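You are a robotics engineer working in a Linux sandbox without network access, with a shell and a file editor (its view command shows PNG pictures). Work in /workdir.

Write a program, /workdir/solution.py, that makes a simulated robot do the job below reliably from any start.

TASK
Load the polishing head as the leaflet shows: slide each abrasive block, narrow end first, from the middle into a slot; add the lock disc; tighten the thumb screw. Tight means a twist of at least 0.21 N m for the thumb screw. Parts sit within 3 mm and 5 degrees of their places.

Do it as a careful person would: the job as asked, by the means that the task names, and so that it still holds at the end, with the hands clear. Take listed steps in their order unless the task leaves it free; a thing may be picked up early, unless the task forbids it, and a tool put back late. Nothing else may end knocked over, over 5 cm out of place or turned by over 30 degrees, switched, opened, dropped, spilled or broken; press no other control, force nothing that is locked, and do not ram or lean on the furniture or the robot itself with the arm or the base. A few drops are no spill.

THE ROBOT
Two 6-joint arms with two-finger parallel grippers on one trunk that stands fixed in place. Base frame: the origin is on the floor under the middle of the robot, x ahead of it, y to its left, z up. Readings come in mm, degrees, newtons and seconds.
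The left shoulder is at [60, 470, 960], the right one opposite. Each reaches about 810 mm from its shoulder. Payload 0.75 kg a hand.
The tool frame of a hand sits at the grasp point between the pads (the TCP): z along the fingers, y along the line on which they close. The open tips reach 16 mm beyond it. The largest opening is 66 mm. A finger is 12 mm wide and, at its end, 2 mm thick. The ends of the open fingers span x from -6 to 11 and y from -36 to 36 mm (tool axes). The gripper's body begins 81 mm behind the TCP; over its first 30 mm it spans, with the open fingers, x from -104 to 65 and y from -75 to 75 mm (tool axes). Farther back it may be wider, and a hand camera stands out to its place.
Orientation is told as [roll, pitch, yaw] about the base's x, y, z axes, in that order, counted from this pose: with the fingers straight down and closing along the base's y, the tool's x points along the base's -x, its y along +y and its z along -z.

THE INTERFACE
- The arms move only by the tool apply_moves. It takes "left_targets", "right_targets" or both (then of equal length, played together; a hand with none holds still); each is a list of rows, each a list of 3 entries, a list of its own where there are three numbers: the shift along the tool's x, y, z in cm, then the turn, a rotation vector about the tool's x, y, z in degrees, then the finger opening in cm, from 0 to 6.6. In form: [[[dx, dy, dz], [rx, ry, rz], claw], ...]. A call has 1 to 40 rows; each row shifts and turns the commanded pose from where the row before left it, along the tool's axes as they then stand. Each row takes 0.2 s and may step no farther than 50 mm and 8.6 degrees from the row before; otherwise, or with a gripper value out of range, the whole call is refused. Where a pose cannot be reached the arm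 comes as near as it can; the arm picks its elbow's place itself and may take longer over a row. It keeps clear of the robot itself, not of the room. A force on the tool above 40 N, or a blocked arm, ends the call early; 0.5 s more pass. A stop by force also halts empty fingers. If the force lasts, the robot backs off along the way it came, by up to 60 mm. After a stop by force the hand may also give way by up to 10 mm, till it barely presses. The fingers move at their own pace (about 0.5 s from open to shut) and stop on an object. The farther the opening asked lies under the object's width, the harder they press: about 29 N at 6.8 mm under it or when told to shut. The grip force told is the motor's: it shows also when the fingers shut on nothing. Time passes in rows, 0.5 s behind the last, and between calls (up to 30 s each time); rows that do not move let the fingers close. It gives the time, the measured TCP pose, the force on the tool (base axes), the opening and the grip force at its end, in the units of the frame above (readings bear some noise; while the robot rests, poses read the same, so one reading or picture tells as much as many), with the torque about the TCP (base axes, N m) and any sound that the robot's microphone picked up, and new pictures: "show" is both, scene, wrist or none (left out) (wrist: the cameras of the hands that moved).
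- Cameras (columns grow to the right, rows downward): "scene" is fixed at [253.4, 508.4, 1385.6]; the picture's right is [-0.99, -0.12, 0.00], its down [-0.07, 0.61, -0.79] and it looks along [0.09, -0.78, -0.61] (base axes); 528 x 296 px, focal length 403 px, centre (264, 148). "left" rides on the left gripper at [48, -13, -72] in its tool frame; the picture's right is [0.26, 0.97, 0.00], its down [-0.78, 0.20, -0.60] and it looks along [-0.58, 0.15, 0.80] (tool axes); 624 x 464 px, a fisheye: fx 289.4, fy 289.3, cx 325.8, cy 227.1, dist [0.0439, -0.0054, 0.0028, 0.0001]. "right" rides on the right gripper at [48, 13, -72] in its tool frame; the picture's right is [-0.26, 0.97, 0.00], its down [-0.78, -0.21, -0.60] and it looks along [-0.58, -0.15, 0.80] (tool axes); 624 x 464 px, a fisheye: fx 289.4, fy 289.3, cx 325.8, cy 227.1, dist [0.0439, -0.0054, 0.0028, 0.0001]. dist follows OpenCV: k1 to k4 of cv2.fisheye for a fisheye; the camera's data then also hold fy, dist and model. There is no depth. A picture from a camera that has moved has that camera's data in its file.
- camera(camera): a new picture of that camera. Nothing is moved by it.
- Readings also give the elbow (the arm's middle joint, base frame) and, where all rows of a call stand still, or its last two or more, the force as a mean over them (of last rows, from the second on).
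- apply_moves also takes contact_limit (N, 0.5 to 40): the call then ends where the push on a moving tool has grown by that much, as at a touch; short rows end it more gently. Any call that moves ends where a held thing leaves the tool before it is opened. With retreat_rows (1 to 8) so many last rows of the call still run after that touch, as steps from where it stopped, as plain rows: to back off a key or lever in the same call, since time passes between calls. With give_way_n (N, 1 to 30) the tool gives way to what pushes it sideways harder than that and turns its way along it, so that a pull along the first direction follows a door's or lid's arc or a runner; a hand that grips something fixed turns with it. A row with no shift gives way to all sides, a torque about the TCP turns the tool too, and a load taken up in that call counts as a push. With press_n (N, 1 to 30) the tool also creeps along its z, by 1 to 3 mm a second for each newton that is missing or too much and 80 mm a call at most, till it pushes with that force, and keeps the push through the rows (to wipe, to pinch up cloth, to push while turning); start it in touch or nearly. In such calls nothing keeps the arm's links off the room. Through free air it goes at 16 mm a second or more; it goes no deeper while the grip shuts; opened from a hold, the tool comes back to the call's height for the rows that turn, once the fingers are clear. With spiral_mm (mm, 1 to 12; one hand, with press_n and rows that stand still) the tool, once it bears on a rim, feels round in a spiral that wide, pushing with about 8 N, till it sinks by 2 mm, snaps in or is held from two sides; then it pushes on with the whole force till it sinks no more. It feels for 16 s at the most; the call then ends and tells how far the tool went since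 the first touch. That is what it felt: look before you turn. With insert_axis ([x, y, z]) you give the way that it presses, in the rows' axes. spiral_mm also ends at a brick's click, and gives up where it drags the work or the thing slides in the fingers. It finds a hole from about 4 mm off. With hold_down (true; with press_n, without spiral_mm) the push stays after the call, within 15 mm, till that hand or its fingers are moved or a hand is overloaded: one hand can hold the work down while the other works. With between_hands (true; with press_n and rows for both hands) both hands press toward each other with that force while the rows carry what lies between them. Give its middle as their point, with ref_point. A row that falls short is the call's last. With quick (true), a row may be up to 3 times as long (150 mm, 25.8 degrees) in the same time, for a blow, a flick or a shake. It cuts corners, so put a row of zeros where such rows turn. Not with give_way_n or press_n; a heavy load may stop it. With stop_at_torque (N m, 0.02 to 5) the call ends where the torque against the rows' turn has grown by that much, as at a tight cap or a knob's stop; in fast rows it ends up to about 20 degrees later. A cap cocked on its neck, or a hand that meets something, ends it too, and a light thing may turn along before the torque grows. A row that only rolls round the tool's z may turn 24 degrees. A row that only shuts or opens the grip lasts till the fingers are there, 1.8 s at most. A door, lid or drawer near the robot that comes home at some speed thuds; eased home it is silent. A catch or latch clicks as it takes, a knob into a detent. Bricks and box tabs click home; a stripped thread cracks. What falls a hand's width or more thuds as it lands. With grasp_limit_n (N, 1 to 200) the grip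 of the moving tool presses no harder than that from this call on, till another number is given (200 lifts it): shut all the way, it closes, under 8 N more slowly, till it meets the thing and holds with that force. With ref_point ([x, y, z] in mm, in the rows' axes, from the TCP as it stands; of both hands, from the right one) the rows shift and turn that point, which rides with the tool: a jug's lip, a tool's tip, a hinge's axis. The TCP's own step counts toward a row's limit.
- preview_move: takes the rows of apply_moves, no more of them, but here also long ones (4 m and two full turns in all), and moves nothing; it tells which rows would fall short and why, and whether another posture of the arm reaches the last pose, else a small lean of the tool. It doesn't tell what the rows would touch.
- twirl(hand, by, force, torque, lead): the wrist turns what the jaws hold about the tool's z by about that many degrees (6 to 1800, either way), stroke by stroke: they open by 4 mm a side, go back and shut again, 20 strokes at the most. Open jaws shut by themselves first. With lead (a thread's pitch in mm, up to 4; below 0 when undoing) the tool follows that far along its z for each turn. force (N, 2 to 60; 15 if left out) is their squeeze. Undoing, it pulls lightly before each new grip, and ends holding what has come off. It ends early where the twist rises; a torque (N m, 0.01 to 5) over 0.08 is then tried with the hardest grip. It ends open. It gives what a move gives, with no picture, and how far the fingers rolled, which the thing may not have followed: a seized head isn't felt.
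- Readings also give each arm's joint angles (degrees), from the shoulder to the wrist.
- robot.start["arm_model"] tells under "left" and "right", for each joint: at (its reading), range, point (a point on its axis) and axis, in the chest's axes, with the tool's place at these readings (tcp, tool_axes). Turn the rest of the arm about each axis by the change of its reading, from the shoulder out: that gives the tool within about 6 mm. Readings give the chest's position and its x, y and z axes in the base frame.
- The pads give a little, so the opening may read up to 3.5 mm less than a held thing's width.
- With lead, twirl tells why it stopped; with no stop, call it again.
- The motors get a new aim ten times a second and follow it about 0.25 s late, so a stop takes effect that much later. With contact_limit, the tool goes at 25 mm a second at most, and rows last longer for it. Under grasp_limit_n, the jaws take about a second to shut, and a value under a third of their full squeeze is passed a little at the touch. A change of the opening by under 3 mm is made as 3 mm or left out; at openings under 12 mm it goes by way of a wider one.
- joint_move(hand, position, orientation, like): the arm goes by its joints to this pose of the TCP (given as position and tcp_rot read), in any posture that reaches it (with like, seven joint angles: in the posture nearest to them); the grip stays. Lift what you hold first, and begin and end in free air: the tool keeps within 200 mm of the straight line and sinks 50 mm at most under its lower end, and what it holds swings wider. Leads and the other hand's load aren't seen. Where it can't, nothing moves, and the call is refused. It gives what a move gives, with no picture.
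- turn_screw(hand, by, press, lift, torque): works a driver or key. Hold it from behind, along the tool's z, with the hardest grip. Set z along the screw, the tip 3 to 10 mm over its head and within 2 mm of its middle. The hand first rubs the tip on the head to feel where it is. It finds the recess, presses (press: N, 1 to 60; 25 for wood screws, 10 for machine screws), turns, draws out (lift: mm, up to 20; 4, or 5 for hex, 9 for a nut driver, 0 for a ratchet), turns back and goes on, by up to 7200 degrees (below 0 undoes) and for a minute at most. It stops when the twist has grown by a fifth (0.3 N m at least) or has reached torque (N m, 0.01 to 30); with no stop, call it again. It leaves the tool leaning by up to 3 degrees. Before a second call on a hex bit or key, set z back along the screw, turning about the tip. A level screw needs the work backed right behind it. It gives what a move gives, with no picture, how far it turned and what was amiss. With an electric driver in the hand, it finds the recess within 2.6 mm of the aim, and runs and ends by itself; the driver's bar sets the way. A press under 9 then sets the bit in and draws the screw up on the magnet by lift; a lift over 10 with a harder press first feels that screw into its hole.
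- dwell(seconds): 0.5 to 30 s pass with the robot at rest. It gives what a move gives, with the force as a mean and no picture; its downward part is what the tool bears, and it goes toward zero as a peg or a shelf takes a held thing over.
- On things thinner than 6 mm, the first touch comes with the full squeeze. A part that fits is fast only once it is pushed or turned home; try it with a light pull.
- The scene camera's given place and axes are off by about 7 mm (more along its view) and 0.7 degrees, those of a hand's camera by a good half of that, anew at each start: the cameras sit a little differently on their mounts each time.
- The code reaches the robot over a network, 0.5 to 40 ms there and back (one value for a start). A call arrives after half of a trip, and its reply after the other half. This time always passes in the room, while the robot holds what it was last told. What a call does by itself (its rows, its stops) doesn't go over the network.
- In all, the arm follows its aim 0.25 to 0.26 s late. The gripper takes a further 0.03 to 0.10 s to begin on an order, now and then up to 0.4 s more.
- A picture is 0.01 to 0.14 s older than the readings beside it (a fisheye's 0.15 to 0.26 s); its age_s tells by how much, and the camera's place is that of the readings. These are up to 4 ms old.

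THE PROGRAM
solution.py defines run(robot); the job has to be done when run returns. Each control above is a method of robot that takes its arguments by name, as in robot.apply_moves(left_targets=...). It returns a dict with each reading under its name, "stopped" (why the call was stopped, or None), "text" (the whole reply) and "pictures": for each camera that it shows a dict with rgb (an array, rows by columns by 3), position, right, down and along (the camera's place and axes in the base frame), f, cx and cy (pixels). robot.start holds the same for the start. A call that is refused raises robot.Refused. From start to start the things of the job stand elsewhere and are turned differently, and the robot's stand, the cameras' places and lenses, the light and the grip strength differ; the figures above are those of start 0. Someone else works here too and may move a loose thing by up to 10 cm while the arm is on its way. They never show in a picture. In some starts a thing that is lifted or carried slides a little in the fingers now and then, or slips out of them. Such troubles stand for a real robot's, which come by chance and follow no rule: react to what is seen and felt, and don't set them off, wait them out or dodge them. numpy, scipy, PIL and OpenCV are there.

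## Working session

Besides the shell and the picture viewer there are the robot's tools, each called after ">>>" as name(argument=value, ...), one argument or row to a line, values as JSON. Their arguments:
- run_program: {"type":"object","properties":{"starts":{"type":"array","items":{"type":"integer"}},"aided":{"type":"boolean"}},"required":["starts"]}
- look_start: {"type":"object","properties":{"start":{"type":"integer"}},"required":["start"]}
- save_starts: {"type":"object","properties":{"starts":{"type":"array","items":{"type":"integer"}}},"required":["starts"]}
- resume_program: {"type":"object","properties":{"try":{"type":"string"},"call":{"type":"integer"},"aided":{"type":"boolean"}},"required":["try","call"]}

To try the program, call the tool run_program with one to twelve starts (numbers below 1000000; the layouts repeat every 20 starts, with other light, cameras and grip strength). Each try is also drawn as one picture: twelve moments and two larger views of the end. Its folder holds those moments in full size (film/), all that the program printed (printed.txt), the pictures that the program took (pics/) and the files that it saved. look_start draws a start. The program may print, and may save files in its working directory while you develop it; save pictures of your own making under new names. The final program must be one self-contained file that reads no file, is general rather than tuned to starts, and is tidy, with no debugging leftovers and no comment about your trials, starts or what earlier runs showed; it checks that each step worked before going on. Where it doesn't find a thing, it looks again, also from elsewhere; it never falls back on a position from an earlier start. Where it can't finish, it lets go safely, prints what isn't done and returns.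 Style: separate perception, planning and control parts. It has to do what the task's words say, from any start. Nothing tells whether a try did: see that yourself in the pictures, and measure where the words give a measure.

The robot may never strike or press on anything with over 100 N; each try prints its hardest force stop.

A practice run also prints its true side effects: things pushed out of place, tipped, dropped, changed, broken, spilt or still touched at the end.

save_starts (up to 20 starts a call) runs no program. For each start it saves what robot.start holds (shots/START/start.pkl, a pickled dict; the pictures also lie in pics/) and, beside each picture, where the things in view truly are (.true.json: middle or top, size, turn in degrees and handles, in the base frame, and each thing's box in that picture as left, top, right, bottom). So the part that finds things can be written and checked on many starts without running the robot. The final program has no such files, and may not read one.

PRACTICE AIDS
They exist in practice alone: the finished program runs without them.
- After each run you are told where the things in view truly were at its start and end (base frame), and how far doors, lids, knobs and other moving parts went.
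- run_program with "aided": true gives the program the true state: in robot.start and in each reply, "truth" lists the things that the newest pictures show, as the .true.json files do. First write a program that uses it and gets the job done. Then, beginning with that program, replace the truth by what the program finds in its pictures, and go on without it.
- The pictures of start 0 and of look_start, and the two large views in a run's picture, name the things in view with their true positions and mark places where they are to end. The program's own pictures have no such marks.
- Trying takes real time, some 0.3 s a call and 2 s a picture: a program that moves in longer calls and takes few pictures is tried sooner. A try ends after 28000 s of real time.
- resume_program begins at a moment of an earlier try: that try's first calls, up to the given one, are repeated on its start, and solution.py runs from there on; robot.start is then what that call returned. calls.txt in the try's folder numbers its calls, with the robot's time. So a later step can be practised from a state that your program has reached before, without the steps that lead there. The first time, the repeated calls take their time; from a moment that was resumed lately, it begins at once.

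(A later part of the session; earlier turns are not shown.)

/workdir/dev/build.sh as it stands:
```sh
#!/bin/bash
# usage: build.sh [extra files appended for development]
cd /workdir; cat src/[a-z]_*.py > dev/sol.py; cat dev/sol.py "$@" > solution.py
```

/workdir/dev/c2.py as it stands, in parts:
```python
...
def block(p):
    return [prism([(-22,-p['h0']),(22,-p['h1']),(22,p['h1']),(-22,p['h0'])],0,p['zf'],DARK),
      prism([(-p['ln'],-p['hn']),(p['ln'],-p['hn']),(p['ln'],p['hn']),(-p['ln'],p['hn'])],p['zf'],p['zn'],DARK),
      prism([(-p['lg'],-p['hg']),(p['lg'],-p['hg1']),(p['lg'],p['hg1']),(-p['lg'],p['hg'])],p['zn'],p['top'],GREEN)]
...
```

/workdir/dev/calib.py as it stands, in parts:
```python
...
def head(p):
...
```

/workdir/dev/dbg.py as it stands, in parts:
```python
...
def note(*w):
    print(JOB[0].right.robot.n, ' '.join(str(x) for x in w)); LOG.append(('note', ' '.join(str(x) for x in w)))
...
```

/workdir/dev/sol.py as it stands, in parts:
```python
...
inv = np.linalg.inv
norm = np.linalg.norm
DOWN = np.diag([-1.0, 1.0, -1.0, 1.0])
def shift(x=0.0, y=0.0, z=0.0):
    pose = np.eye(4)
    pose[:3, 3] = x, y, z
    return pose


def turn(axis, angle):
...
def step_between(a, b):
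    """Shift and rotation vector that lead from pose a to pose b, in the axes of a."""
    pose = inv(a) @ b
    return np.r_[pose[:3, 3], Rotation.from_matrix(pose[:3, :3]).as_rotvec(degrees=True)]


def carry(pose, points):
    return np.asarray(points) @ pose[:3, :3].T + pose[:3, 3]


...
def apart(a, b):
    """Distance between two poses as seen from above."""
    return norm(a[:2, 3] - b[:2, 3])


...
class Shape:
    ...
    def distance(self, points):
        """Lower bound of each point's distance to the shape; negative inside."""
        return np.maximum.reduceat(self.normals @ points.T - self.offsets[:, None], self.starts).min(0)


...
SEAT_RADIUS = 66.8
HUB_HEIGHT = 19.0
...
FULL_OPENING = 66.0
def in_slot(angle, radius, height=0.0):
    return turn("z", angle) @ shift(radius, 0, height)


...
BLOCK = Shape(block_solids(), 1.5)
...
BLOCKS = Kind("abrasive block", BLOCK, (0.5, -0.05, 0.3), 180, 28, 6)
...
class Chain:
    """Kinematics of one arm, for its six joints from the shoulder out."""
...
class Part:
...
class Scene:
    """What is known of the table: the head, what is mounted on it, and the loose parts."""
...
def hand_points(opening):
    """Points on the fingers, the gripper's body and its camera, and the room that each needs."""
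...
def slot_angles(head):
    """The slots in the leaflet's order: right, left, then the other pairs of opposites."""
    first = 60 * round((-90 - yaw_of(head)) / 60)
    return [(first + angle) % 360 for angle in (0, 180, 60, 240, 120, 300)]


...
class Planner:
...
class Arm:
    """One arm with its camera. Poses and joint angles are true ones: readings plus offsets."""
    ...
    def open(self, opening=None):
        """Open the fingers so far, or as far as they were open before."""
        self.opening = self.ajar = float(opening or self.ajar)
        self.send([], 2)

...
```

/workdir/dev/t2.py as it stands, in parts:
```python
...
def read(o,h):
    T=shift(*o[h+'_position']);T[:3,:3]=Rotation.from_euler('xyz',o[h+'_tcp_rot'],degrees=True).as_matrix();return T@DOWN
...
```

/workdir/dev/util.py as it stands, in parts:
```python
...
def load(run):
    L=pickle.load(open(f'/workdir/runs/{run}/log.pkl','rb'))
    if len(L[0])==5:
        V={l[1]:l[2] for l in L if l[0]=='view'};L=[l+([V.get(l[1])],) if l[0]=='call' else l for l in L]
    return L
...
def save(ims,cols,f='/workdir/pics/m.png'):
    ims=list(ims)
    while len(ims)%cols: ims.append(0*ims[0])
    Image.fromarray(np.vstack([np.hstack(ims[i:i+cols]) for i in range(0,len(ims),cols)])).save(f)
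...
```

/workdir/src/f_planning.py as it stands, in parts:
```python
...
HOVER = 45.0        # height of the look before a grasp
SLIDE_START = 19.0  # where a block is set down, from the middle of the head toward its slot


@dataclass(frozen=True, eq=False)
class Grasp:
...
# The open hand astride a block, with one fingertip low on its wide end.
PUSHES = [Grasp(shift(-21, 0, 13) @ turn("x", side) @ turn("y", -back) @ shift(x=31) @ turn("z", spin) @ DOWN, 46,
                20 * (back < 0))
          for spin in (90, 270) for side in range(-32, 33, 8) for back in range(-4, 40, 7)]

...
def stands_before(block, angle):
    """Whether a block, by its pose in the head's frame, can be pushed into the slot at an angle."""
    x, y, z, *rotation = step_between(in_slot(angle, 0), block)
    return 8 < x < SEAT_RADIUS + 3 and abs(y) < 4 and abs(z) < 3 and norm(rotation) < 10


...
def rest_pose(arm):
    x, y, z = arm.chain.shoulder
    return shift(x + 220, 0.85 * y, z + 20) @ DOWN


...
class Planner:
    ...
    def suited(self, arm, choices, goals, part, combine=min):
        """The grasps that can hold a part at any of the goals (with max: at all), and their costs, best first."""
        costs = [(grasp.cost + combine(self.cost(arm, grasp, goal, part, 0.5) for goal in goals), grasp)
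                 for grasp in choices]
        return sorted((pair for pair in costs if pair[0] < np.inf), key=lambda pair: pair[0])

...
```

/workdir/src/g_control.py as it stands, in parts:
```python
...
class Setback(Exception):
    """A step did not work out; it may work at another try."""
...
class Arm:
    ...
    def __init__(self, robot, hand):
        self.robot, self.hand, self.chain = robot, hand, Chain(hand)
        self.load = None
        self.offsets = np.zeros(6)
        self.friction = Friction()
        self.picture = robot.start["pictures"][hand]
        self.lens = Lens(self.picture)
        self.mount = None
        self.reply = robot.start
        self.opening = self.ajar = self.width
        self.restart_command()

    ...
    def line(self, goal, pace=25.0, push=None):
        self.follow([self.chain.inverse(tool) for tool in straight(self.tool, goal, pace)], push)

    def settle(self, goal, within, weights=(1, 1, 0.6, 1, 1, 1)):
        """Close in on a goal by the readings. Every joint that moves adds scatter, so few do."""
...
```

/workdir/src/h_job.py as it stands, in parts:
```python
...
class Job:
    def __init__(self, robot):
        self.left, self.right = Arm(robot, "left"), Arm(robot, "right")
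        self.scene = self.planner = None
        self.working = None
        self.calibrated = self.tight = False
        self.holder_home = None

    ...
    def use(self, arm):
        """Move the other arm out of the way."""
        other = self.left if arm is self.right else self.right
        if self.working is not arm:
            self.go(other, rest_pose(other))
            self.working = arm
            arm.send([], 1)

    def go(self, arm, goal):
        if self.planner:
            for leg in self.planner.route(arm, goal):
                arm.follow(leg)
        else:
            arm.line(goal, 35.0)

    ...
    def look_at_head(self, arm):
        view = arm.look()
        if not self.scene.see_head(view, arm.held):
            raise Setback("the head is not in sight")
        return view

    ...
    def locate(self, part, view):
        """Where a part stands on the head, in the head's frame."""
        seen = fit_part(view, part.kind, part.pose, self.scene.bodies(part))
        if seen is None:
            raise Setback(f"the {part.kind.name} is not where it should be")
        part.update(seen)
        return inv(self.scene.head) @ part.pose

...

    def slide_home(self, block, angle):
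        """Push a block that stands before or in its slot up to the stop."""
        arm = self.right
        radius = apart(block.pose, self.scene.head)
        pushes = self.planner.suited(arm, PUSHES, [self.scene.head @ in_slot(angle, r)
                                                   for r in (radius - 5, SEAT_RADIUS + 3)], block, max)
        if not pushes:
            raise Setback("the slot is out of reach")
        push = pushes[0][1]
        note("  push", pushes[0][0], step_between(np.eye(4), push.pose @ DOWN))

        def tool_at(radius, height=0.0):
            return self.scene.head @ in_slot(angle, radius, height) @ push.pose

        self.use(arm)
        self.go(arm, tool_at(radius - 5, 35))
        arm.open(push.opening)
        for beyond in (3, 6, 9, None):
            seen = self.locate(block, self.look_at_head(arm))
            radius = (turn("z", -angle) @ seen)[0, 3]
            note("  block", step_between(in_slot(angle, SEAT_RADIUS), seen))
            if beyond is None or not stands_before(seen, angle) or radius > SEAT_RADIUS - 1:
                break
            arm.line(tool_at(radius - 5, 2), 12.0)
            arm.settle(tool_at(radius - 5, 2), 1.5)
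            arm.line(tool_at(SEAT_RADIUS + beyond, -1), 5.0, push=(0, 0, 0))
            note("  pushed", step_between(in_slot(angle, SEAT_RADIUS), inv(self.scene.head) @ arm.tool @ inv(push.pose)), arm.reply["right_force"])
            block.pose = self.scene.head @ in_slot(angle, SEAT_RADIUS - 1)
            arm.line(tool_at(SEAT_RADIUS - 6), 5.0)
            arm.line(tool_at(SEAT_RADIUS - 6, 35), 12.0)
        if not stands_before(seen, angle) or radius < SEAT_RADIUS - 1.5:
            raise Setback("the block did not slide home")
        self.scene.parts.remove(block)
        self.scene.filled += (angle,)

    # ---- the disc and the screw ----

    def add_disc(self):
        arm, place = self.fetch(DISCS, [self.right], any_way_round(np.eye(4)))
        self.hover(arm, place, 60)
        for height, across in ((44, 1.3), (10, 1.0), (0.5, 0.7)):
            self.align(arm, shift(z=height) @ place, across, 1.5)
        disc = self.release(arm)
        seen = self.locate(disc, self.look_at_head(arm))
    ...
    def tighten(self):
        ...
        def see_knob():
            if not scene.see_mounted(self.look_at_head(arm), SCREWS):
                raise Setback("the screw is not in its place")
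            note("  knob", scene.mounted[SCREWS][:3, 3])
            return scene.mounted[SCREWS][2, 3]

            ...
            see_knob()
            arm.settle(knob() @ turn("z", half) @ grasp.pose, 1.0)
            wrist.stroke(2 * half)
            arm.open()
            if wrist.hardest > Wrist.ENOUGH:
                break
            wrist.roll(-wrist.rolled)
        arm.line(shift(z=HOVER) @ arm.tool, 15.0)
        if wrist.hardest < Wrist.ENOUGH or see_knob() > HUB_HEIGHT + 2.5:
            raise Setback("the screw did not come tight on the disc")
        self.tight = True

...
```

>>> resume_program(
  try="025_start5",
  call=277,
)

```text
start 5: the program ran to its end; ended at 632 s after 11 calls; force stops 0; side effects: ph block0 is still touched; picture: runs/027_start5/film.png
truly, at the start (base frame, mm): abrasive block middle [393.0, 186.0, 740.0], turned -69.0 degrees; abrasive block middle [360.0, 100.0, 740.0], turned 29.0 degrees; abrasive block middle [373.0, -9.0, 740.0], turned 3.0 degrees; abrasive block middle [330.0, -74.0, 740.0], turned -82.0 degrees; abrasive block middle [346.0, -269.0, 740.0], turned 156.0 degrees; abrasive block middle [364.0, -192.0, 740.0], turned -54.0 degrees; lock disc middle [462.0, 55.0, 729.0], turned -83.0 degrees; thumb screw middle [472.0, 181.0, 744.0], turned -78.0 degrees; screw holder middle [472.0, 181.0, 734.0], turned -75.0 degrees; polishing head middle [525.0, -110.0, 746.0], turned -90.0 degrees; laid stone strip middle [603.0, 102.0, 728.0], turned 44.0 degrees; laid stone strip middle [605.0, 207.0, 728.0], turned 44.0 degrees; laid stone strip middle [616.0, 154.0, 728.0], turned -46.0 degrees; laid stone strip middle [627.0, 101.0, 728.0], turned 44.0 degrees; laid stone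 strip middle [629.0, 206.0, 728.0], turned 44.0 degrees; laid stone strip middle [640.0, 153.0, 728.0], turned -46.0 degrees
truly, at the end (base frame, mm): abrasive block middle [485.0, -131.0, 794.0], turned -166.0 degrees; abrasive block middle [582.0, -76.0, 784.0], turned 30.0 degrees; abrasive block middle [583.0, -143.0, 784.0], turned -30.0 degrees; abrasive block middle [525.0, -44.0, 784.0], turned 90.0 degrees; abrasive block middle [525.0, -176.0, 784.0], turned -90.0 degrees; abrasive block middle [468.0, -76.0, 784.0], turned 150.0 degrees; lock disc middle [462.0, 55.0, 729.0], turned -83.0 degrees; thumb screw middle [472.0, 181.0, 744.0], turned -78.0 degrees; polishing head middle [525.0, -110.0, 746.0], turned -90.0 degrees; laid stone strip middle [603.0, 102.0, 728.0], turned 44.0 degrees; laid stone strip middle [627.0, 101.0, 728.0], turned 44.0 degrees; laid stone strip middle [651.0, 101.0, 728.0], turned 44.0 degrees; leaflet middle [809.0, -145.0, 853.0], turned -90.0 degrees; laid stone strip middle [674.0, 100.0, 728.0], turned 44.0 degrees; screw holder middle [472.0, 181.0, 734.0], turned -75.0 degrees; laid stone strip middle [698.0, 100.0, 728.0], turned 44.0 degrees
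[11.66 -0.61  3.58  0.03 -0.17  0.08]
0 [11.71 -0.52  3.68  0.03 -0.17  0.08] [12.8 10.4 -4.6]
2 [13.04 -0.25  4.07  0.03 -0.17  0.08] [18.4 13.4 -3.6]
4 [17.64 -0.07  4.18  0.03 -0.07  0.09] [17.5 11.7 -2.9]
6 [24.84 -0.16  4.34 -0.07 -0.07  0.11] [17.1 11.6 -3.3]
8 [28.51 -0.38  4.64 -0.08  0.03  0.11] [17.3 12.2 -3.1]
10 [32.28  0.75 12.12 -0.08  1.63 -0.17] [17.  10.5 -1. ]
12 [37.14  2.45 17.76 -0.07  2.73 -0.26] [17.3 10.3  1.9]
14 [42.81  3.81 22.96 -0.07  3.43 -0.45] [15.8  9.   5.8]
16 [47.97  4.61 25.96 -0.07  3.83 -0.54] [14.4  7.4  8.1]
18 [50.2   5.23 27.12 -0.07  4.03 -0.64] [14.8  7.2  8.7]
20 [50.34  5.27 27.12 -0.07  4.03 -0.64] [13.8  7.9  8.9]
calls 11 robot time 632.0 cpu 0
```

```bash
cd /workdir; ls runs/027_start5/pics | tail -14; python - <<'E'
from PIL import Image
import glob,numpy as np,cv2
fs=sorted(glob.glob('runs/027_start5/pics/*_right.png'))[-11:]
ims=[cv2.resize((255*(np.array(Image.open(f).convert('RGB'))/255.)**.6).astype('uint8')[::-1,::-1][60:360,120:460],None,fx=1.75,fy=1.75,interpolation=cv2.INTER_CUBIC) for f in fs[1:10]]
Image.fromarray(np.vstack([np.hstack(ims[i:i+3]) for i in (0,3,6)])).save('pics/m.png')
E
```

```text
327_right.json
327_right.png
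328_right.json
328_right.png
329_right.json
329_right.png
330_right.json
330_right.png
331_right.json
331_right.png
332_right.json
332_right.png
333_right.json
333_right.png
```

View /workdir/pics/m.png

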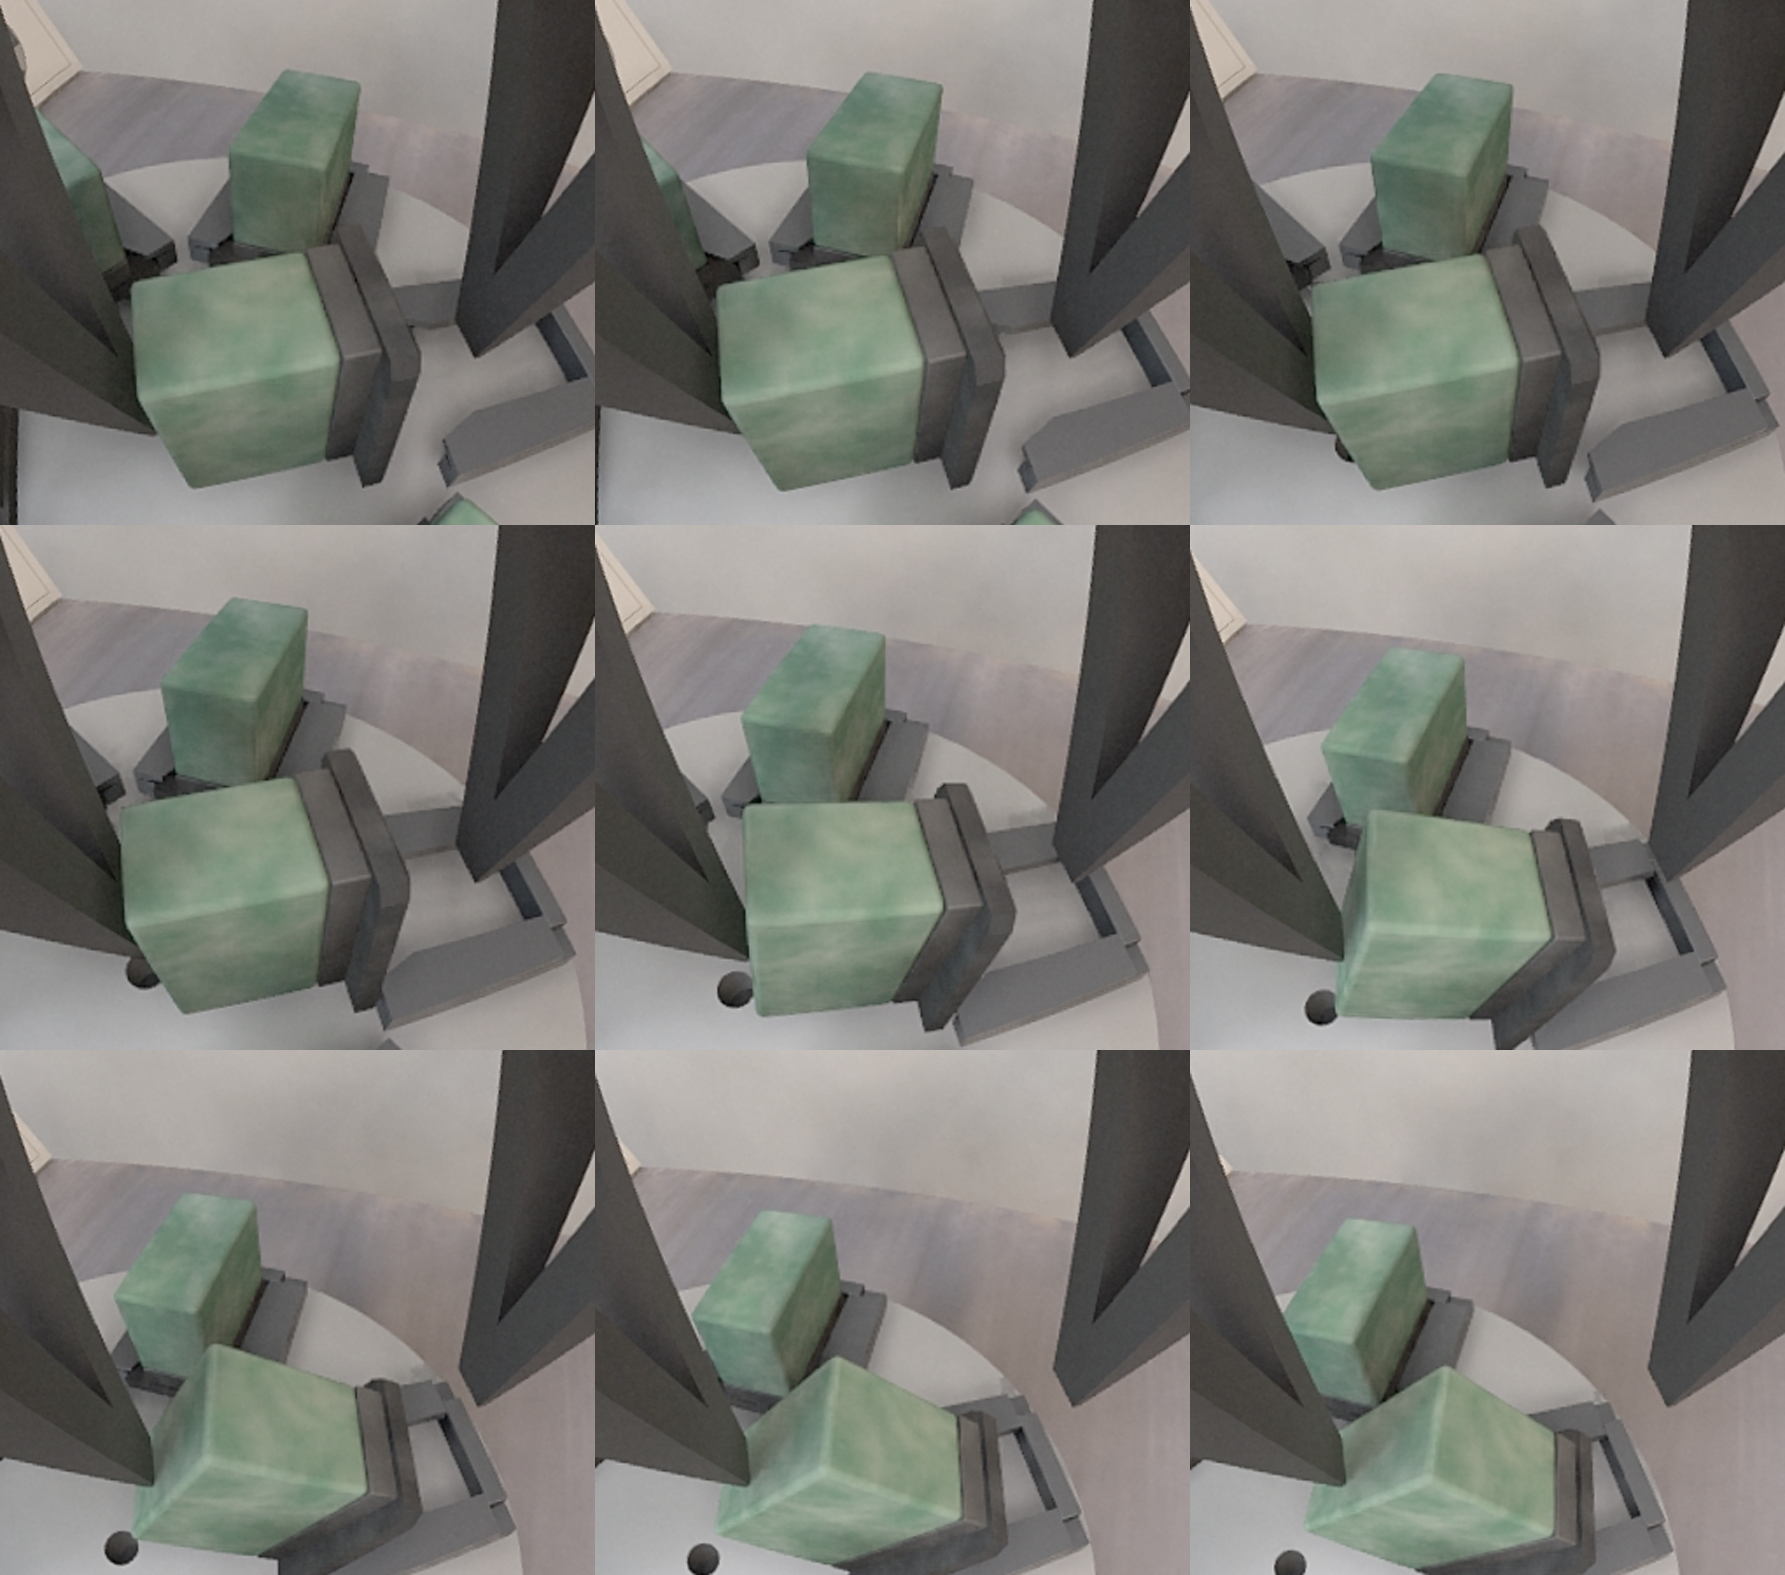

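```bash
cd /workdir; python - <<'E'
import re
def sub(f,a,b):
    s=open(f).read(); assert s.count(a)==1,(f,a,s.count(a)); open(f,'w').write(s.replace(a,b))
sub('src/g_control.py',"self.opening = self.ajar = self.width\n","self.opening = self.ajar = FULL_OPENING\n")
sub('src/h_job.py',"        self.working = None\n","        self.working = self.left\n")
sub('src/h_job.py','''        other = self.left if arm is self.right else self.right
        if self.working is not arm:
            self.go(other, rest_pose(other))
''','''        if self.working is not arm:
            self.go(self.working, rest_pose(self.working))
''')
sub('src/h_job.py',"see_knob() > HUB_HEIGHT + 2.5","see_knob() > HUB_HEIGHT + 3.5")
sub('src/f_planning.py','''PUSHES = [Grasp(shift(-21, 0, 13) @ turn("x", side) @ turn("y", -back) @ shift(x=31) @ turn("z", spin) @ DOWN, 46,
                20 * (back < 0))
          for spin in (90, 270) for side in range(-32, 33, 8) for back in range(-4, 40, 7)]''',
'''PUSHES = [Grasp(shift(-21, 0, 13) @ turn("x", side) @ turn("y", -back) @ shift(x=FULL_OPENING / 2) @ turn("z", spin) @ DOWN,
                FULL_OPENING, 20 * (back < 0))
          for spin in (90, 270) for side in range(-32, 33, 8) for back in range(-4, 40, 7)]''')
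sub('src/f_planning.py',"SLIDE_START = 19.0  # where a block is set down, from the middle of the head toward its slot\n",
"SLIDE_START = 19.0  # where a block is set down, from the middle of the head toward its slot\nRUN_UP = 9.0        # how far behind a block the finger comes down that is to push it\n")
s=open('src/h_job.py').read()
a=s.index("    def slide_home(");b=s.index("    # ---- the disc and the screw")
s=s[:a]+'''    def slide_home(self, block, angle):
        """Push a block that stands before or in its slot up to the stop."""
        arm, scene = self.right, self.scene
        radius = apart(block.pose, scene.head)
        ends = [scene.head @ in_slot(angle, r) for r in (radius - RUN_UP, SEAT_RADIUS + 3)]
        pushes = self.planner.suited(arm, PUSHES, ends, block, max)
        if not pushes:
            raise Setback("the slot is out of reach")
        push = pushes[0][1]
        note("  push", pushes[0][0], step_between(np.eye(4), push.pose @ DOWN))

        def tool_at(radius, height=0.0):
            return scene.head @ in_slot(angle, radius, height) @ push.pose

        def see_radius():
            seen = self.locate(block, self.look_at_head(arm))
            note("  block", step_between(in_slot(angle, SEAT_RADIUS), seen))
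            if not stands_before(seen, angle):
                raise Setback("the block does not stand in line with its slot")
            return norm(seen[:2, 3])

        self.use(arm)
        self.go(arm, tool_at(radius - RUN_UP, 35))
        arm.open(push.opening)
        radius = see_radius()
        for beyond in (3, 6, 9):
            if radius > SEAT_RADIUS - 1:
                break
            arm.settle(tool_at(radius - RUN_UP, 35), 2.5)
            arm.line(tool_at(radius - RUN_UP, 2), 10.0)
            arm.settle(tool_at(see_radius() - RUN_UP, 2), 1.8)
            arm.line(tool_at(SEAT_RADIUS + beyond, -1), 5.0, push=(0, 0, 0))
            note("  pushed", step_between(in_slot(angle, SEAT_RADIUS), inv(scene.head) @ arm.tool @ inv(push.pose)), arm.reply["right_force"])
            block.pose = scene.head @ in_slot(angle, SEAT_RADIUS - 1)
            arm.line(tool_at(SEAT_RADIUS - RUN_UP), 5.0)
            arm.line(tool_at(SEAT_RADIUS - RUN_UP, 35), 12.0)
            radius = see_radius()
        if radius < SEAT_RADIUS - 1.5:
            raise Setback("the block did not slide home")
        scene.parts.remove(block)
        scene.filled += (angle,)

'''+s[b:]
open('src/h_job.py','w').write(s)
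E
dev/build.sh dev/dbg.py; ls dev
```

```text
base.py
build.sh
c1.py
c10.py
c2.py
c3.py
c4.py
c5.py
c6.py
c7.py
c8.py
c9.py
calib.py
cam.py
dbg.py
exp1.py
exp2.py
exp3.py
exp4.py
exp5.py
head_fit.pkl
mont.py
resume.sh
sol.py
state.py
t1.py
t10.py
t11.py
t12.py
t13.py
t14.py
t15.py
t16.py
t17.py
t18.py
t19.py
t2.py
t20.py
t21.py
t22.py
t23.py
t24.py
t25.py
t3.pkl
t3.py
t4.pkl
t4.py
t5.py
t6.py
t7.py
t8.py
t9.pkl
t9.py
tr1.py
tr2.py
tr3.py
tr4.py
tr5.py
tr6.py
tr_a.py
tr_go.py
tr_rec.py
trace.py
util.py
```

```bash
cd /workdir/dev; ls ../shots | tr '\n' ' '; ls ../shots/0 ../shots/0/pics; cat > t26.py <<'E'
from util import *
heads={}
for s in range(20):
    for f in glob.glob(f'/workdir/shots/{s}/**/*.true.json',recursive=True):
        d=json.load(open(f))
        for t in (d if isinstance(d,list) else d.get('things',[])):
            if 'polishing' in t['name']: heads.setdefault((round(t['middle'][0]),round(t['middle'][1]),round(t.get('turn',0))),set()).add(s)
print(heads)
class A:
    hand='right';chain=Chain('right');offsets=np.zeros(6)
    slack=Arm.slack
for (x,y,yaw) in sorted(heads):
  for off in (-2,0,2):
    arm=A();arm.offsets=np.array([0,off,0,0,0,0.])
    S=Scene(shift(x,y,764)@turn('z',-90));P=Planner(S);out=[]
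    for a in slot_angles(S.head):
        b=Part(BLOCKS,S.head@in_slot(a,19));S.parts=[b]
        ps=P.suited(arm,PUSHES,[S.head@in_slot(a,r) for r in (19-RUN_UP,SEAT_RADIUS+3)],b,max)
        if ps:
            p=ps[0][1];i=PUSHES.index(p)
            pts=hand_points(66)[0]
            gap=min(BLOCK.distance(carry(shift(-RUN_UP,0,h)@p.pose,pts)).min() for h in range(0,36,3))
            out.append(f"{ps[0][0]:.0f}/{len(ps)} s{(i//7)%9*8-32} b{i%7*7-4} g{gap:.1f}")
        else: out.append('NONE')
        S.filled+=(a,)
    print(x,y,off,out)
E
OMP_NUM_THREADS=1 python t26.py
```

```text
0 1 10 11 12 13 14 15 16 17 18 19 2 3 4 5 6 7 8 9 ../shots/0:
pics
start.pkl

../shots/0/pics:
000_left.json
000_left.png
000_left.true.json
000_right.json
000_right.png
000_right.true.json
000_scene.json
000_scene.png
000_scene.true.jsonTraceback (most recent call last):
  File "/workdir/dev/t26.py", line 7, in <module>
    if 'polishing' in t['name']: heads.setdefault((round(t['middle'][0]),round(t['middle'][1]),round(t.get('turn',0))),set()).add(s)
                                                         ~^^^^^^^^^^
KeyError: 'middle'
```

```bash
cd /workdir/dev; python - <<'E'
import json
d=json.load(open('/workdir/shots/0/pics/000_scene.true.json'))
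print(type(d)); 
for t in (d if isinstance(d,list) else d['things']):
    if 'polish' in t['name']: print(t)
E
```

```text
<class 'dict'>
```

```bash
cd /workdir/dev; python - <<'E'
import json,glob
for f in sorted(glob.glob('/workdir/shots/[01]/pics/*.true.json')):
    d=json.load(open(f)); print(f,list(d))
    for t in d['things']:
        if 'polish' in t['name'] or 'head' in t['name']: print(t)
E
```

```text
/workdir/shots/0/pics/000_left.true.json ['time_s', 'things']
/workdir/shots/0/pics/000_right.true.json ['time_s', 'things']
/workdir/shots/0/pics/000_scene.true.json ['time_s', 'things']
/workdir/shots/1/pics/000_left.true.json ['time_s', 'things']
{'name': 'polishing head', 'centre': [475.0, -110.0, 746.0], 'size': [200.0, 200.0, 53.0], 'yaw': -90.0, 'tilt': 0, 'foot_top_z': [720.0, 773.0], 'box': [74, 64, 216, 168]}
/workdir/shots/1/pics/000_right.true.json ['time_s', 'things']
{'name': 'polishing head', 'centre': [475.0, -110.0, 746.0], 'size': [200.0, 200.0, 53.0], 'yaw': -90.0, 'tilt': 0, 'foot_top_z': [720.0, 773.0], 'box': [327, 67, 499, 234]}
/workdir/shots/1/pics/000_scene.true.json ['time_s', 'things']
{'name': 'polishing head', 'centre': [475.0, -110.0, 746.0], 'size': [200.0, 200.0, 53.0], 'yaw': -90.0, 'tilt': 0, 'foot_top_z': [720.0, 773.0], 'box': [227, 140, 263, 163]}
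```

```bash
cd /workdir/dev; sed -i "s/t\['middle'\]/t['centre']/g; s/t.get('turn',0)/t['yaw']/" t26.py; OMP_NUM_THREADS=1 python t26.py
```

```text
{(475, -110, -90): {8, 1, 12}, (525, -160, -90): {2, 7, 13, 15, 16, 18, 19}, (475, -210, -90): {3}, (425, -110, -90): {17, 4}, (525, -110, -90): {5, 14}, (425, -160, -90): {6}, (475, -160, -90): {9}, (575, -110, -90): {10}, (425, -210, -90): {11}}
425 -210 -2 ['2/121 s0 b3 g4.5', '2/75 s0 b3 g4.5', '2/68 s0 b3 g4.5', '2/60 s0 b3 g4.5', '2/74 s0 b3 g4.5', '2/66 s0 b3 g4.5']
425 -210 0 ['2/121 s0 b3 g4.5', '2/75 s0 b3 g4.5', '2/68 s0 b3 g4.5', '2/60 s0 b3 g4.5', '2/74 s0 b3 g4.5', '2/66 s0 b3 g4.5']
425 -210 2 ['2/121 s0 b3 g4.5', '2/76 s0 b3 g4.5', '2/68 s0 b3 g4.5', '2/60 s0 b3 g4.5', '2/74 s0 b3 g4.5', '2/66 s0 b3 g4.5']
425 -160 -2 ['2/110 s0 b3 g4.5', '2/71 s0 b3 g4.5', '2/67 s0 b3 g4.5', '2/56 s0 b3 g4.5', '2/73 s0 b3 g4.5', '2/66 s0 b3 g4.5']
425 -160 0 ['2/112 s0 b3 g4.5', '2/72 s0 b3 g4.5', '2/68 s0 b3 g4.5', '2/56 s0 b3 g4.5', '2/75 s0 b3 g4.5', '2/66 s0 b3 g4.5']
425 -160 2 ['2/112 s0 b3 g4.5', '2/73 s0 b3 g4.5', '2/68 s0 b3 g4.5', '2/56 s0 b3 g4.5', '2/75 s0 b3 g4.5', '2/66 s0 b3 g4.5']
425 -110 -2 ['2/92 s0 b3 g4.5', '2/63 s0 b3 g4.5', '2/56 s0 b3 g4.5', '2/46 s0 b3 g4.5', '4/60 s0 b3 g4.5', '2/64 s0 b3 g4.5']
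425 -110 0 ['2/94 s0 b3 g4.5', '2/65 s0 b3 g4.5', '2/57 s0 b3 g4.5', '2/47 s0 b3 g4.5', '3/62 s0 b3 g4.5', '2/66 s0 b3 g4.5']
425 -110 2 ['2/95 s0 b3 g4.5', '2/66 s0 b3 g4.5', '2/57 s0 b3 g4.5', '2/47 s0 b3 g4.5', '2/62 s0 b3 g4.5', '2/66 s0 b3 g4.5']
475 -210 -2 ['2/103 s0 b3 g4.5', '2/66 s0 b3 g4.5', '2/67 s0 b3 g4.5', '2/66 s0 b3 g4.5', '2/72 s0 b3 g4.5', '2/66 s0 b3 g4.5']
475 -210 0 ['2/105 s0 b3 g4.5', '2/67 s0 b3 g4.5', '2/67 s0 b3 g4.5', '2/66 s0 b3 g4.5', '2/73 s0 b3 g4.5', '2/66 s0 b3 g4.5']
475 -210 2 ['2/107 s0 b3 g4.5', '2/68 s0 b3 g4.5', '2/67 s0 b3 g4.5', '2/66 s0 b3 g4.5', '2/74 s0 b3 g4.5', '2/66 s0 b3 g4.5']
475 -160 -2 ['2/88 s0 b3 g4.5', '2/57 s0 b3 g4.5', '2/58 s0 b3 g4.5', '2/53 s0 b3 g4.5', '5/60 s0 b3 g4.5', '2/64 s0 b3 g4.5']
475 -160 0 ['2/91 s0 b3 g4.5', '2/58 s0 b3 g4.5', '2/59 s0 b3 g4.5', '2/54 s0 b3 g4.5', '4/60 s0 b3 g4.5', '2/66 s0 b3 g4.5']
475 -160 2 ['2/91 s0 b3 g4.5', '2/58 s0 b3 g4.5', '2/59 s0 b3 g4.5', '2/54 s0 b3 g4.5', '3/60 s0 b3 g4.5', '2/66 s0 b3 g4.5']
475 -110 -2 ['2/66 s0 b3 g4.5', '6/48 s-8 b3 g4.0', '3/48 s0 b3 g4.5', '2/39 s0 b3 g4.5', '9/45 s0 b10 g4.5', '2/50 s0 b3 g4.5']
475 -110 0 ['2/70 s0 b3 g4.5', '5/49 s-8 b3 g4.0', '3/48 s0 b3 g4.5', '2/39 s0 b3 g4.5', '8/45 s0 b10 g4.5', '2/50 s0 b3 g4.5']
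475 -110 2 ['2/70 s0 b3 g4.5', '4/49 s-8 b3 g4.0', '2/49 s0 b3 g4.5', '2/39 s0 b3 g4.5', '8/45 s8 b10 g4.0', '2/50 s0 b3 g4.5']
525 -160 -2 ['2/63 s0 b3 g4.5', '6/41 s-8 b3 g4.0', '5/46 s8 b3 g4.0', '2/42 s0 b3 g4.5', '10/36 s0 b17 g4.5', '2/42 s0 b3 g4.5']
525 -160 0 ['2/66 s0 b3 g4.5', '5/41 s-8 b3 g4.0', '4/47 s8 b3 g4.0', '2/43 s0 b3 g4.5', '9/36 s0 b17 g4.5', '2/42 s0 b3 g4.5']
525 -160 2 ['2/67 s0 b3 g4.5', '4/41 s-8 b3 g4.0', '4/47 s0 b3 g4.5', '2/43 s0 b3 g4.5', '9/36 s0 b17 g4.5', '2/42 s0 b3 g4.5']
525 -110 -2 ['4/44 s0 b3 g4.5', '10/31 s-8 b10 g4.0', '8/33 s8 b3 g4.0', '4/32 s0 b3 g4.5', '14/24 s0 b24 g4.5', '3/26 s0 b3 g4.5']
525 -110 0 ['3/46 s0 b3 g4.5', '9/33 s-8 b10 g4.0', '7/33 s8 b3 g4.0', '4/33 s0 b3 g4.5', '13/24 s0 b24 g4.5', '2/27 s0 b3 g4.5']
525 -110 2 ['2/47 s0 b3 g4.5', '9/33 s-8 b10 g4.0', '6/34 s8 b3 g4.0', '3/33 s0 b3 g4.5', '13/24 s0 b24 g4.5', '2/27 s0 b3 g4.5']
575 -110 -2 ['10/25 s16 b3 g4.0', '15/16 s-16 b17 g3.9', '14/16 s16 b10 g4.0', '9/18 s-8 b3 g4.0', '21/6 s0 b38 g4.5', '26/8 s0 b-4 g4.3']
575 -110 0 ['9/27 s16 b3 g4.0', '15/18 s-16 b17 g3.9', '13/16 s16 b10 g4.0', '8/18 s-8 b3 g4.0', '20/12 s0 b31 g4.5', '25/10 s0 b-4 g4.3']
575 -110 2 ['8/27 s16 b3 g4.0', '14/18 s-16 b17 g3.9', '13/16 s16 b10 g4.0', '8/18 s-8 b3 g4.0', '19/12 s0 b31 g4.5', '25/10 s0 b-4 g4.3']
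```

>>> run_program(
  starts=[5,14,2,3,4,6,7,12,13,15,16,17],
)

```text
start 5: the program ran to its end; ended at 1490 s after 774 calls; force stops 0; side effects: none; picture: runs/028_start5/film.png
truly, at the start (base frame, mm): abrasive block middle [393.0, 186.0, 740.0], turned -69.0 degrees; abrasive block middle [360.0, 100.0, 740.0], turned 29.0 degrees; abrasive block middle [373.0, -9.0, 740.0], turned 3.0 degrees; abrasive block middle [330.0, -74.0, 740.0], turned -82.0 degrees; abrasive block middle [346.0, -269.0, 740.0], turned 156.0 degrees; abrasive block middle [364.0, -192.0, 740.0], turned -54.0 degrees; lock disc middle [462.0, 55.0, 729.0], turned -83.0 degrees; thumb screw middle [472.0, 181.0, 744.0], turned -78.0 degrees; screw holder middle [472.0, 181.0, 734.0], turned -75.0 degrees; polishing head middle [525.0, -110.0, 746.0], turned -90.0 degrees; laid stone strip middle [603.0, 102.0, 728.0], turned 44.0 degrees; laid stone strip middle [605.0, 207.0, 728.0], turned 44.0 degrees; laid stone strip middle [616.0, 154.0, 728.0], turned -46.0 degrees; laid stone strip middle [627.0, 101.0, 728.0], turned 44.0 degrees; laid stone strip middle [629.0, 206.0, 728.0], turned 44.0 degrees; laid stone strip middle [640.0, 153.0, 728.0], turned -46.0 degrees
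truly, at the end (base frame, mm): abrasive block middle [468.0, -144.0, 784.0], turned -150.0 degrees; abrasive block middle [583.0, -77.0, 784.0], turned 30.0 degrees; abrasive block middle [467.0, -77.0, 784.0], turned 150.0 degrees; abrasive block middle [525.0, -176.0, 784.0], turned -90.0 degrees; abrasive block middle [526.0, -43.0, 784.0], turned 90.0 degrees; abrasive block middle [583.0, -143.0, 784.0], turned -30.0 degrees; lock disc middle [525.0, -110.0, 773.0], turned -110.0 degrees; thumb screw middle [525.0, -110.0, 779.0], turned 179.0 degrees; screw holder middle [471.0, 181.0, 734.0], turned -75.0 degrees; laid stone strip middle [608.0, 312.0, 728.0], turned 44.0 degrees; laid stone strip middle [621.0, 364.0, 728.0], turned -46.0 degrees
0
470   tip 18.98160205510954
480   held [ 0.07  0.06 -0.11  0.06 -0.    0.05] 0.61 173 30.0
480   aligned [0.2  0.44 0.98 0.3  0.43 0.18]
482   held [-0.05 -0.03  0.1  -0.06  0.01  0.  ] 0.64 174 30.0
482   tip 19.413587291464083
482 !! the screw did not go into the disc's hole
Setback: the screw did not go into the disc's hole
488   held [ 0.13  0.02 -0.13  0.08 -0.2   0.08] 0.6 167 30.0
488   above [ 1.63 -0.59 52.84  0.9  -0.11  0.46]
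490   held [ 0.03  0.   -0.09 -0.03 -0.01  0.03] 0.57 176 30.0
490   aligned [-0.35 -0.48 -0.66 -0.19  0.01  0.1 ]
492   held [-0.55 -0.44  0.29 -1.22  1.28  0.1 ] 0.47 155 30.0
492   tip 7.613805863960785
494   held [ 0.2   0.16 -0.11  0.37 -0.26  0.03] 0.51 152 30.0
494   down [-1.74  2.1   0.16  0.79 -0.15 -0.08]
498   screw [-1.28 -0.73  0.83 -0.01  0.03  0.17]
508   friction [0.1  0.11 0.13 0.15 0.08 0.09 0.14 0.13]
510   knob [-0.07 -0.73 25.56]
512   knob [ 0.1  -0.96 25.17]
519   stroke [ 0.01 -0.02  0.03  0.02 -0.01] 30.0
522   knob [ 0.07 -1.06 24.82]
533   stroke [ 0.02 -0.01 -0.05 -0.02 -0.03] 30.7
536   knob [ 0.1  -1.2  24.51]
550   stroke [-0.05 -0.03 -0.13 -0.02  0.01] 30.7
553   knob [ 0.11 -1.13 24.16]
564   stroke [ 0.03  0.02  0.02 -0.    0.01] 30.1
567   knob [ 0.17 -1.2  23.74]
581   stroke [ 0.04  0.03  0.02 -0.05 -0.02] 30.7
584   knob [ 0.14 -1.02 23.23]
598   stroke [ 0.03 -0.01 -0.03 -0.03 -0.02] 30.7
601   knob [ 0.13 -1.02 22.82]
613   stroke [ 0.09 -0.03 -0.01  0.01  0.01] 30.0
616   knob [ 0.09 -0.93 22.35]
626   stroke [ 0.04  0.01  0.02 -0.02  0.04] 30.7
629   knob [ 0.19 -1.2  22.18]
642   stroke [-0.01  0.05  0.01 -0.05  0.04] 30.7
645   knob [ 0.21 -1.17 21.9 ]
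655   stroke [-0.01  0.04 -0.01 -0.07 -0.01] 30.1
658   knob [ 0.16 -1.13 21.32]
672   stroke [-0.02  0.    0.02  0.05  0.01] 30.8
675   knob [ 0.28 -1.38 21.13]
683   stroke [ 0.05 -0.04  0.07 -0.01  0.02] 30.5
686   knob [ 0.35 -1.58 20.88]
695   stroke [ 0.02 -0.03 -0.02  0.01  0.02] 30.2
698   knob [ 0.35 -1.55 20.44]
743   stroke [0.19 0.23 0.17 0.08 0.28 0.24 0.25 0.2  0.16 0.11 0.21 0.16 0.12] 30.2
746   knob [-1.45 -0.24 20.84]
746 take left screw holder [347.13 -11.7  719.19] 16 lead 0.0 spin 180 lean 0 False
752   seen True [-0.5   1.6  -1.26  0.46 -0.21  0.05] 0.0
754   seen True [ 0.47  0.28  0.14  0.04 -0.02  0.05] 0.0
761   shut 49.1 [-0.06  0.8   0.08  0.26  0.11 -0.  ]
765   held [ 0.12 -0.39  0.1  -0.29  0.03 -0.11] 0.56 256 49.1
766   down [-0.08  0.37 -1.21 -0.49  0.23  0.25]
calls 774 robot time 1490.2 cpu 86

start 14: the program ran to its end; ended at 1410 s after 686 calls; force stops 0; side effects: none; picture: runs/028_start14/film.png
truly, at the start (base frame, mm): abrasive block middle [361.0, 152.0, 740.0], turned -76.0 degrees; abrasive block middle [351.0, 76.0, 740.0], turned 126.0 degrees; abrasive block middle [354.0, -28.0, 740.0], turned -123.0 degrees; abrasive block middle [384.0, -114.0, 740.0], turned -99.0 degrees; abrasive block middle [346.0, -284.0, 740.0], turned -113.0 degrees; abrasive block middle [460.0, -256.0, 740.0], turned -102.0 degrees; lock disc middle [458.0, 50.0, 729.0], turned -90.0 degrees; thumb screw middle [443.0, 156.0, 744.0], turned -68.0 degrees; screw holder middle [443.0, 156.0, 734.0], turned -65.0 degrees; polishing head middle [525.0, -110.0, 746.0], turned -90.0 degrees; laid stone strip middle [603.0, 102.0, 728.0], turned 44.0 degrees; laid stone strip middle [616.0, 154.0, 728.0],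 turned -46.0 degrees; laid stone strip middle [605.0, 207.0, 728.0], turned 44.0 degrees; laid stone strip middle [627.0, 101.0, 728.0], turned 44.0 degrees; laid stone strip middle [640.0, 153.0, 728.0], turned -46.0 degrees; laid stone strip middle [629.0, 206.0, 728.0], turned 44.0 degrees
truly, at the end (base frame, mm): abrasive block middle [468.0, -144.0, 784.0], turned -150.0 degrees; abrasive block middle [582.0, -76.0, 784.0], turned 30.0 degrees; abrasive block middle [583.0, -143.0, 784.0], turned -30.0 degrees; abrasive block middle [468.0, -76.0, 784.0], turned 150.0 degrees; abrasive block middle [526.0, -44.0, 784.0], turned 90.0 degrees; abrasive block middle [524.0, -177.0, 784.0], turned -90.0 degrees; lock disc middle [526.0, -109.0, 773.0], turned -61.0 degrees; thumb screw middle [525.0, -110.0, 779.0], turned -148.0 degrees; screw holder middle [446.0, 158.0, 734.0], turned -64.0 degrees; broken stone strip middle [583.0, 478.0, 724.0], turned -28.0 degrees; laid stone strip middle [608.0, 312.0, 728.0], turned 44.0 degrees; polishing head middle [525.0, -110.0, 746.0], turned -90.0 degrees
 180 lean 0 [366.91   6.04]
442   seen True [ 0.02 -1.18 -0.03  0.02  0.01  0.09] 0.0
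445   seen False [ 0. -0.  0.  0.  0. -0.] 0.0
448 !! no thumb screw is within reach
Setback: no thumb screw is within reach
452 take left screw holder [459.8  144.73 717.11] 24 lead 0.0 spin 0 lean 0 [366.91   6.04]
455   seen True [-3.74  0.09 -0.15  0.14  0.38 -0.  ] 0.0
458   seen True [-0.41  0.22 -0.04  0.06  0.25  0.04] 0.0
464   shut 49.0 [-0.24  0.58  0.35  0.23  0.19 -0.33]
468   held [-0.02  0.14 -0.05 -0.13  0.38  0.26] 0.47 271 49.0
469   down [-0.14 -0.28  0.37  0.01  0.24  0.  ]
473 take right thumb screw [366.38   5.96 745.49] 24 lead 0.0 spin 100 lean 20 False
479   seen True [ 3.46 -1.22  1.33  0.1  -0.07 -0.  ] 0.0
482   seen True [-0.06 -0.13 -0.08 -0.17 -0.05  0.  ] 0.0
487   shut 29.7 [-0.77 -0.43 -0.69 -0.11  0.24 -0.27]
491   held [ 0.12  0.33  0.71  1.05 -0.11  0.02] 0.58 185 29.7
491   above [-0.48  3.82 55.2   0.4   0.15  0.05]
496   held [-0.01  0.11 -0.47 -0.65  0.08 -0.  ] 0.72 181 29.7
496   aligned [-0.19  0.87 -0.58 -0.51 -0.49 -0.08]
498   held [ 0.11  0.02 -0.07 -0.08 -0.33  0.01] 0.63 159 29.7
498   tip 6.351095912677025
500   held [ 0.06 -0.52  0.23 -0.61 -0.28  0.05] 0.61 159 29.7
500   down [ 0.18 -1.53  0.83 -0.65 -0.3   0.49]
504   screw [ 0.21 -0.77  0.23 -0.16 -0.04  0.26]
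514   friction [0.11 0.12 0.14 0.13 0.11 0.1  0.13 0.16]
516   knob [ 0.64 -0.64 25.31]
518   knob [ 0.76 -0.21 25.46]
535   stroke [ 0.   -0.01  0.02  0.03  0.02  0.04  0.02  0.03  0.01 -0.02 -0.01 -0.04] 30.2
539   knob [ 0.74 -0.1  24.59]
560   stroke [ 0.01 -0.01  0.06  0.    0.04  0.01 -0.02  0.03  0.02  0.07  0.01  0.03] 30.2
564   knob [ 0.74 -0.32 23.09]
585   stroke [ 0.02  0.02 -0.02  0.01  0.01  0.04  0.04  0.02  0.02  0.05  0.02  0.  ] 30.2
589   knob [ 0.89  0.14 22.64]
610   stroke [ 0.03  0.    0.03 -0.04  0.05  0.06  0.04  0.04  0.04  0.04  0.02  0.02] 30.2
614   knob [ 1.34  0.27 21.95]
640   stroke [0.02 0.03 0.03 0.03 0.05 0.05 0.04 0.07 0.03 0.06 0.11 0.23] 26.9
644   knob [ 0.74 -0.11 20.41]
654   stroke [0.46] 30.5
657   knob [ 0.7  -0.38 20.46]
657 take left screw holder [366.91   6.04 716.8 ] 24 lead 0.0 spin 180 lean 0 False
663   seen True [ 0.52 -0.29 -0.32 -0.12 -0.07 -0.11] 0.0
667   seen True [-0.51 -0.17 -0.08 -0.15  0.12 -0.05] 0.0
673   shut 49.0 [-0.47  1.6  -1.24  0.05  0.36  0.17]
677   held [ 0.22 -0.19 -5.14 -0.22 -0.33 -0.32] 0.59 269 49.0
678   down [-0.05  0.97  0.03 -0.4  -0.05 -0.62]
calls 686 robot time 1410.5 cpu 96

start 2: the program ran to its end; ended at 1050 s after 506 calls; force stops 0; side effects: none; picture: runs/028_start2/film.png
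truly, at the start (base frame, mm): abrasive block middle [362.0, 127.0, 740.0], turned -89.0 degrees; abrasive block middle [361.0, 49.0, 740.0], turned -108.0 degrees; abrasive block middle [369.0, -110.0, 740.0], turned -97.0 degrees; abrasive block middle [377.0, -226.0, 740.0], turned -9.0 degrees; abrasive block middle [329.0, -292.0, 740.0], turned -74.0 degrees; abrasive block middle [488.0, -338.0, 740.0], turned -143.0 degrees; lock disc middle [455.0, 5.0, 729.0], turned -92.0 degrees; thumb screw middle [448.0, 103.0, 744.0], turned -90.0 degrees; screw holder middle [448.0, 103.0, 734.0], turned -87.0 degrees; polishing head middle [525.0, -160.0, 746.0], turned -90.0 degrees
truly, at the end (base frame, mm): abrasive block middle [467.0, -193.0, 784.0], turned -150.0 degrees; abrasive block middle [583.0, -127.0, 784.0], turned 30.0 degrees; abrasive block middle [525.0, -227.0, 784.0], turned -90.0 degrees; abrasive block middle [526.0, -94.0, 784.0], turned 90.0 degrees; abrasive block middle [583.0, -193.0, 784.0], turned -30.0 degrees; abrasive block middle [468.0, -126.0, 784.0], turned 150.0 degrees; lock disc middle [525.0, -160.0, 773.0], turned 178.0 degrees; thumb screw middle [525.0, -160.0, 779.0], turned -88.0 degrees; broken stone strip middle [583.0, 428.0, 724.0], turned -28.0 degrees; polishing head middle [525.0, -160.0, 746.0], turned -90.0 degrees; screw holder middle [446.0, 103.0, 734.0], turned -87.0 degrees; laid stone strip middle [621.0, 314.0, 728.0], turned -46.0 degrees; laid stone strip middle [608.0, 262.0, 728.0], turned 44.0 degrees
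0.51   0.62  -0.14   0.33  -0.07]
293   pushed [ 0.28 -0.54  1.57  0.03  0.2   0.2 ] [10.1, 6.4, -4.0]
296   block [ 0.03  0.09 -0.19  0.2  -0.48 -0.27]
296 take right lock disc [450.21   2.15 719.39] 0 lead 0.0 spin -150 lean 8 False
302   seen True [ 0.7  -0.01  0.16  0.19 -0.18 -0.  ] 0.0
306   seen True [ 0.08 -0.02 -0.16  0.07  0.13  0.  ] 0.0
308   shut 31.7 [ 0.02 -0.41  0.03 -0.14 -0.02 -0.27]
312   held [ 0.09 -0.43  0.01  0.6  -0.77 -0.05] 0.59 283 31.7
312   above [-0.61  2.39 61.1   0.77  0.56 -0.3 ]
321   held [ 0.05  0.06  0.14 -0.04  0.01 -0.17] 0.56 288 31.7
321   aligned [ 0.73 -0.2   0.23  0.64  0.31 -0.16]
327   held [-0.07 -0.04  0.1  -0.13  0.27 -0.12] 0.57 251 31.7
327   aligned [ 0.75 -0.24 -1.05  0.19  0.16 -0.33]
337   held [-0.21 -0.05 -0.19 -0.04  0.62 -0.07] 0.59 265 31.7
337   aligned [-1.23  0.75  0.48  0.37  0.76 -0.12]
347   held [-0.29 -0.03  0.12 -0.26  1.17 -0.05] 0.56 271 31.7
347   aligned [-0.35  0.27  0.61  0.31  0.79 -0.09]
351   disc [-0.08  0.    0.6  -0.39  1.01 -0.01]
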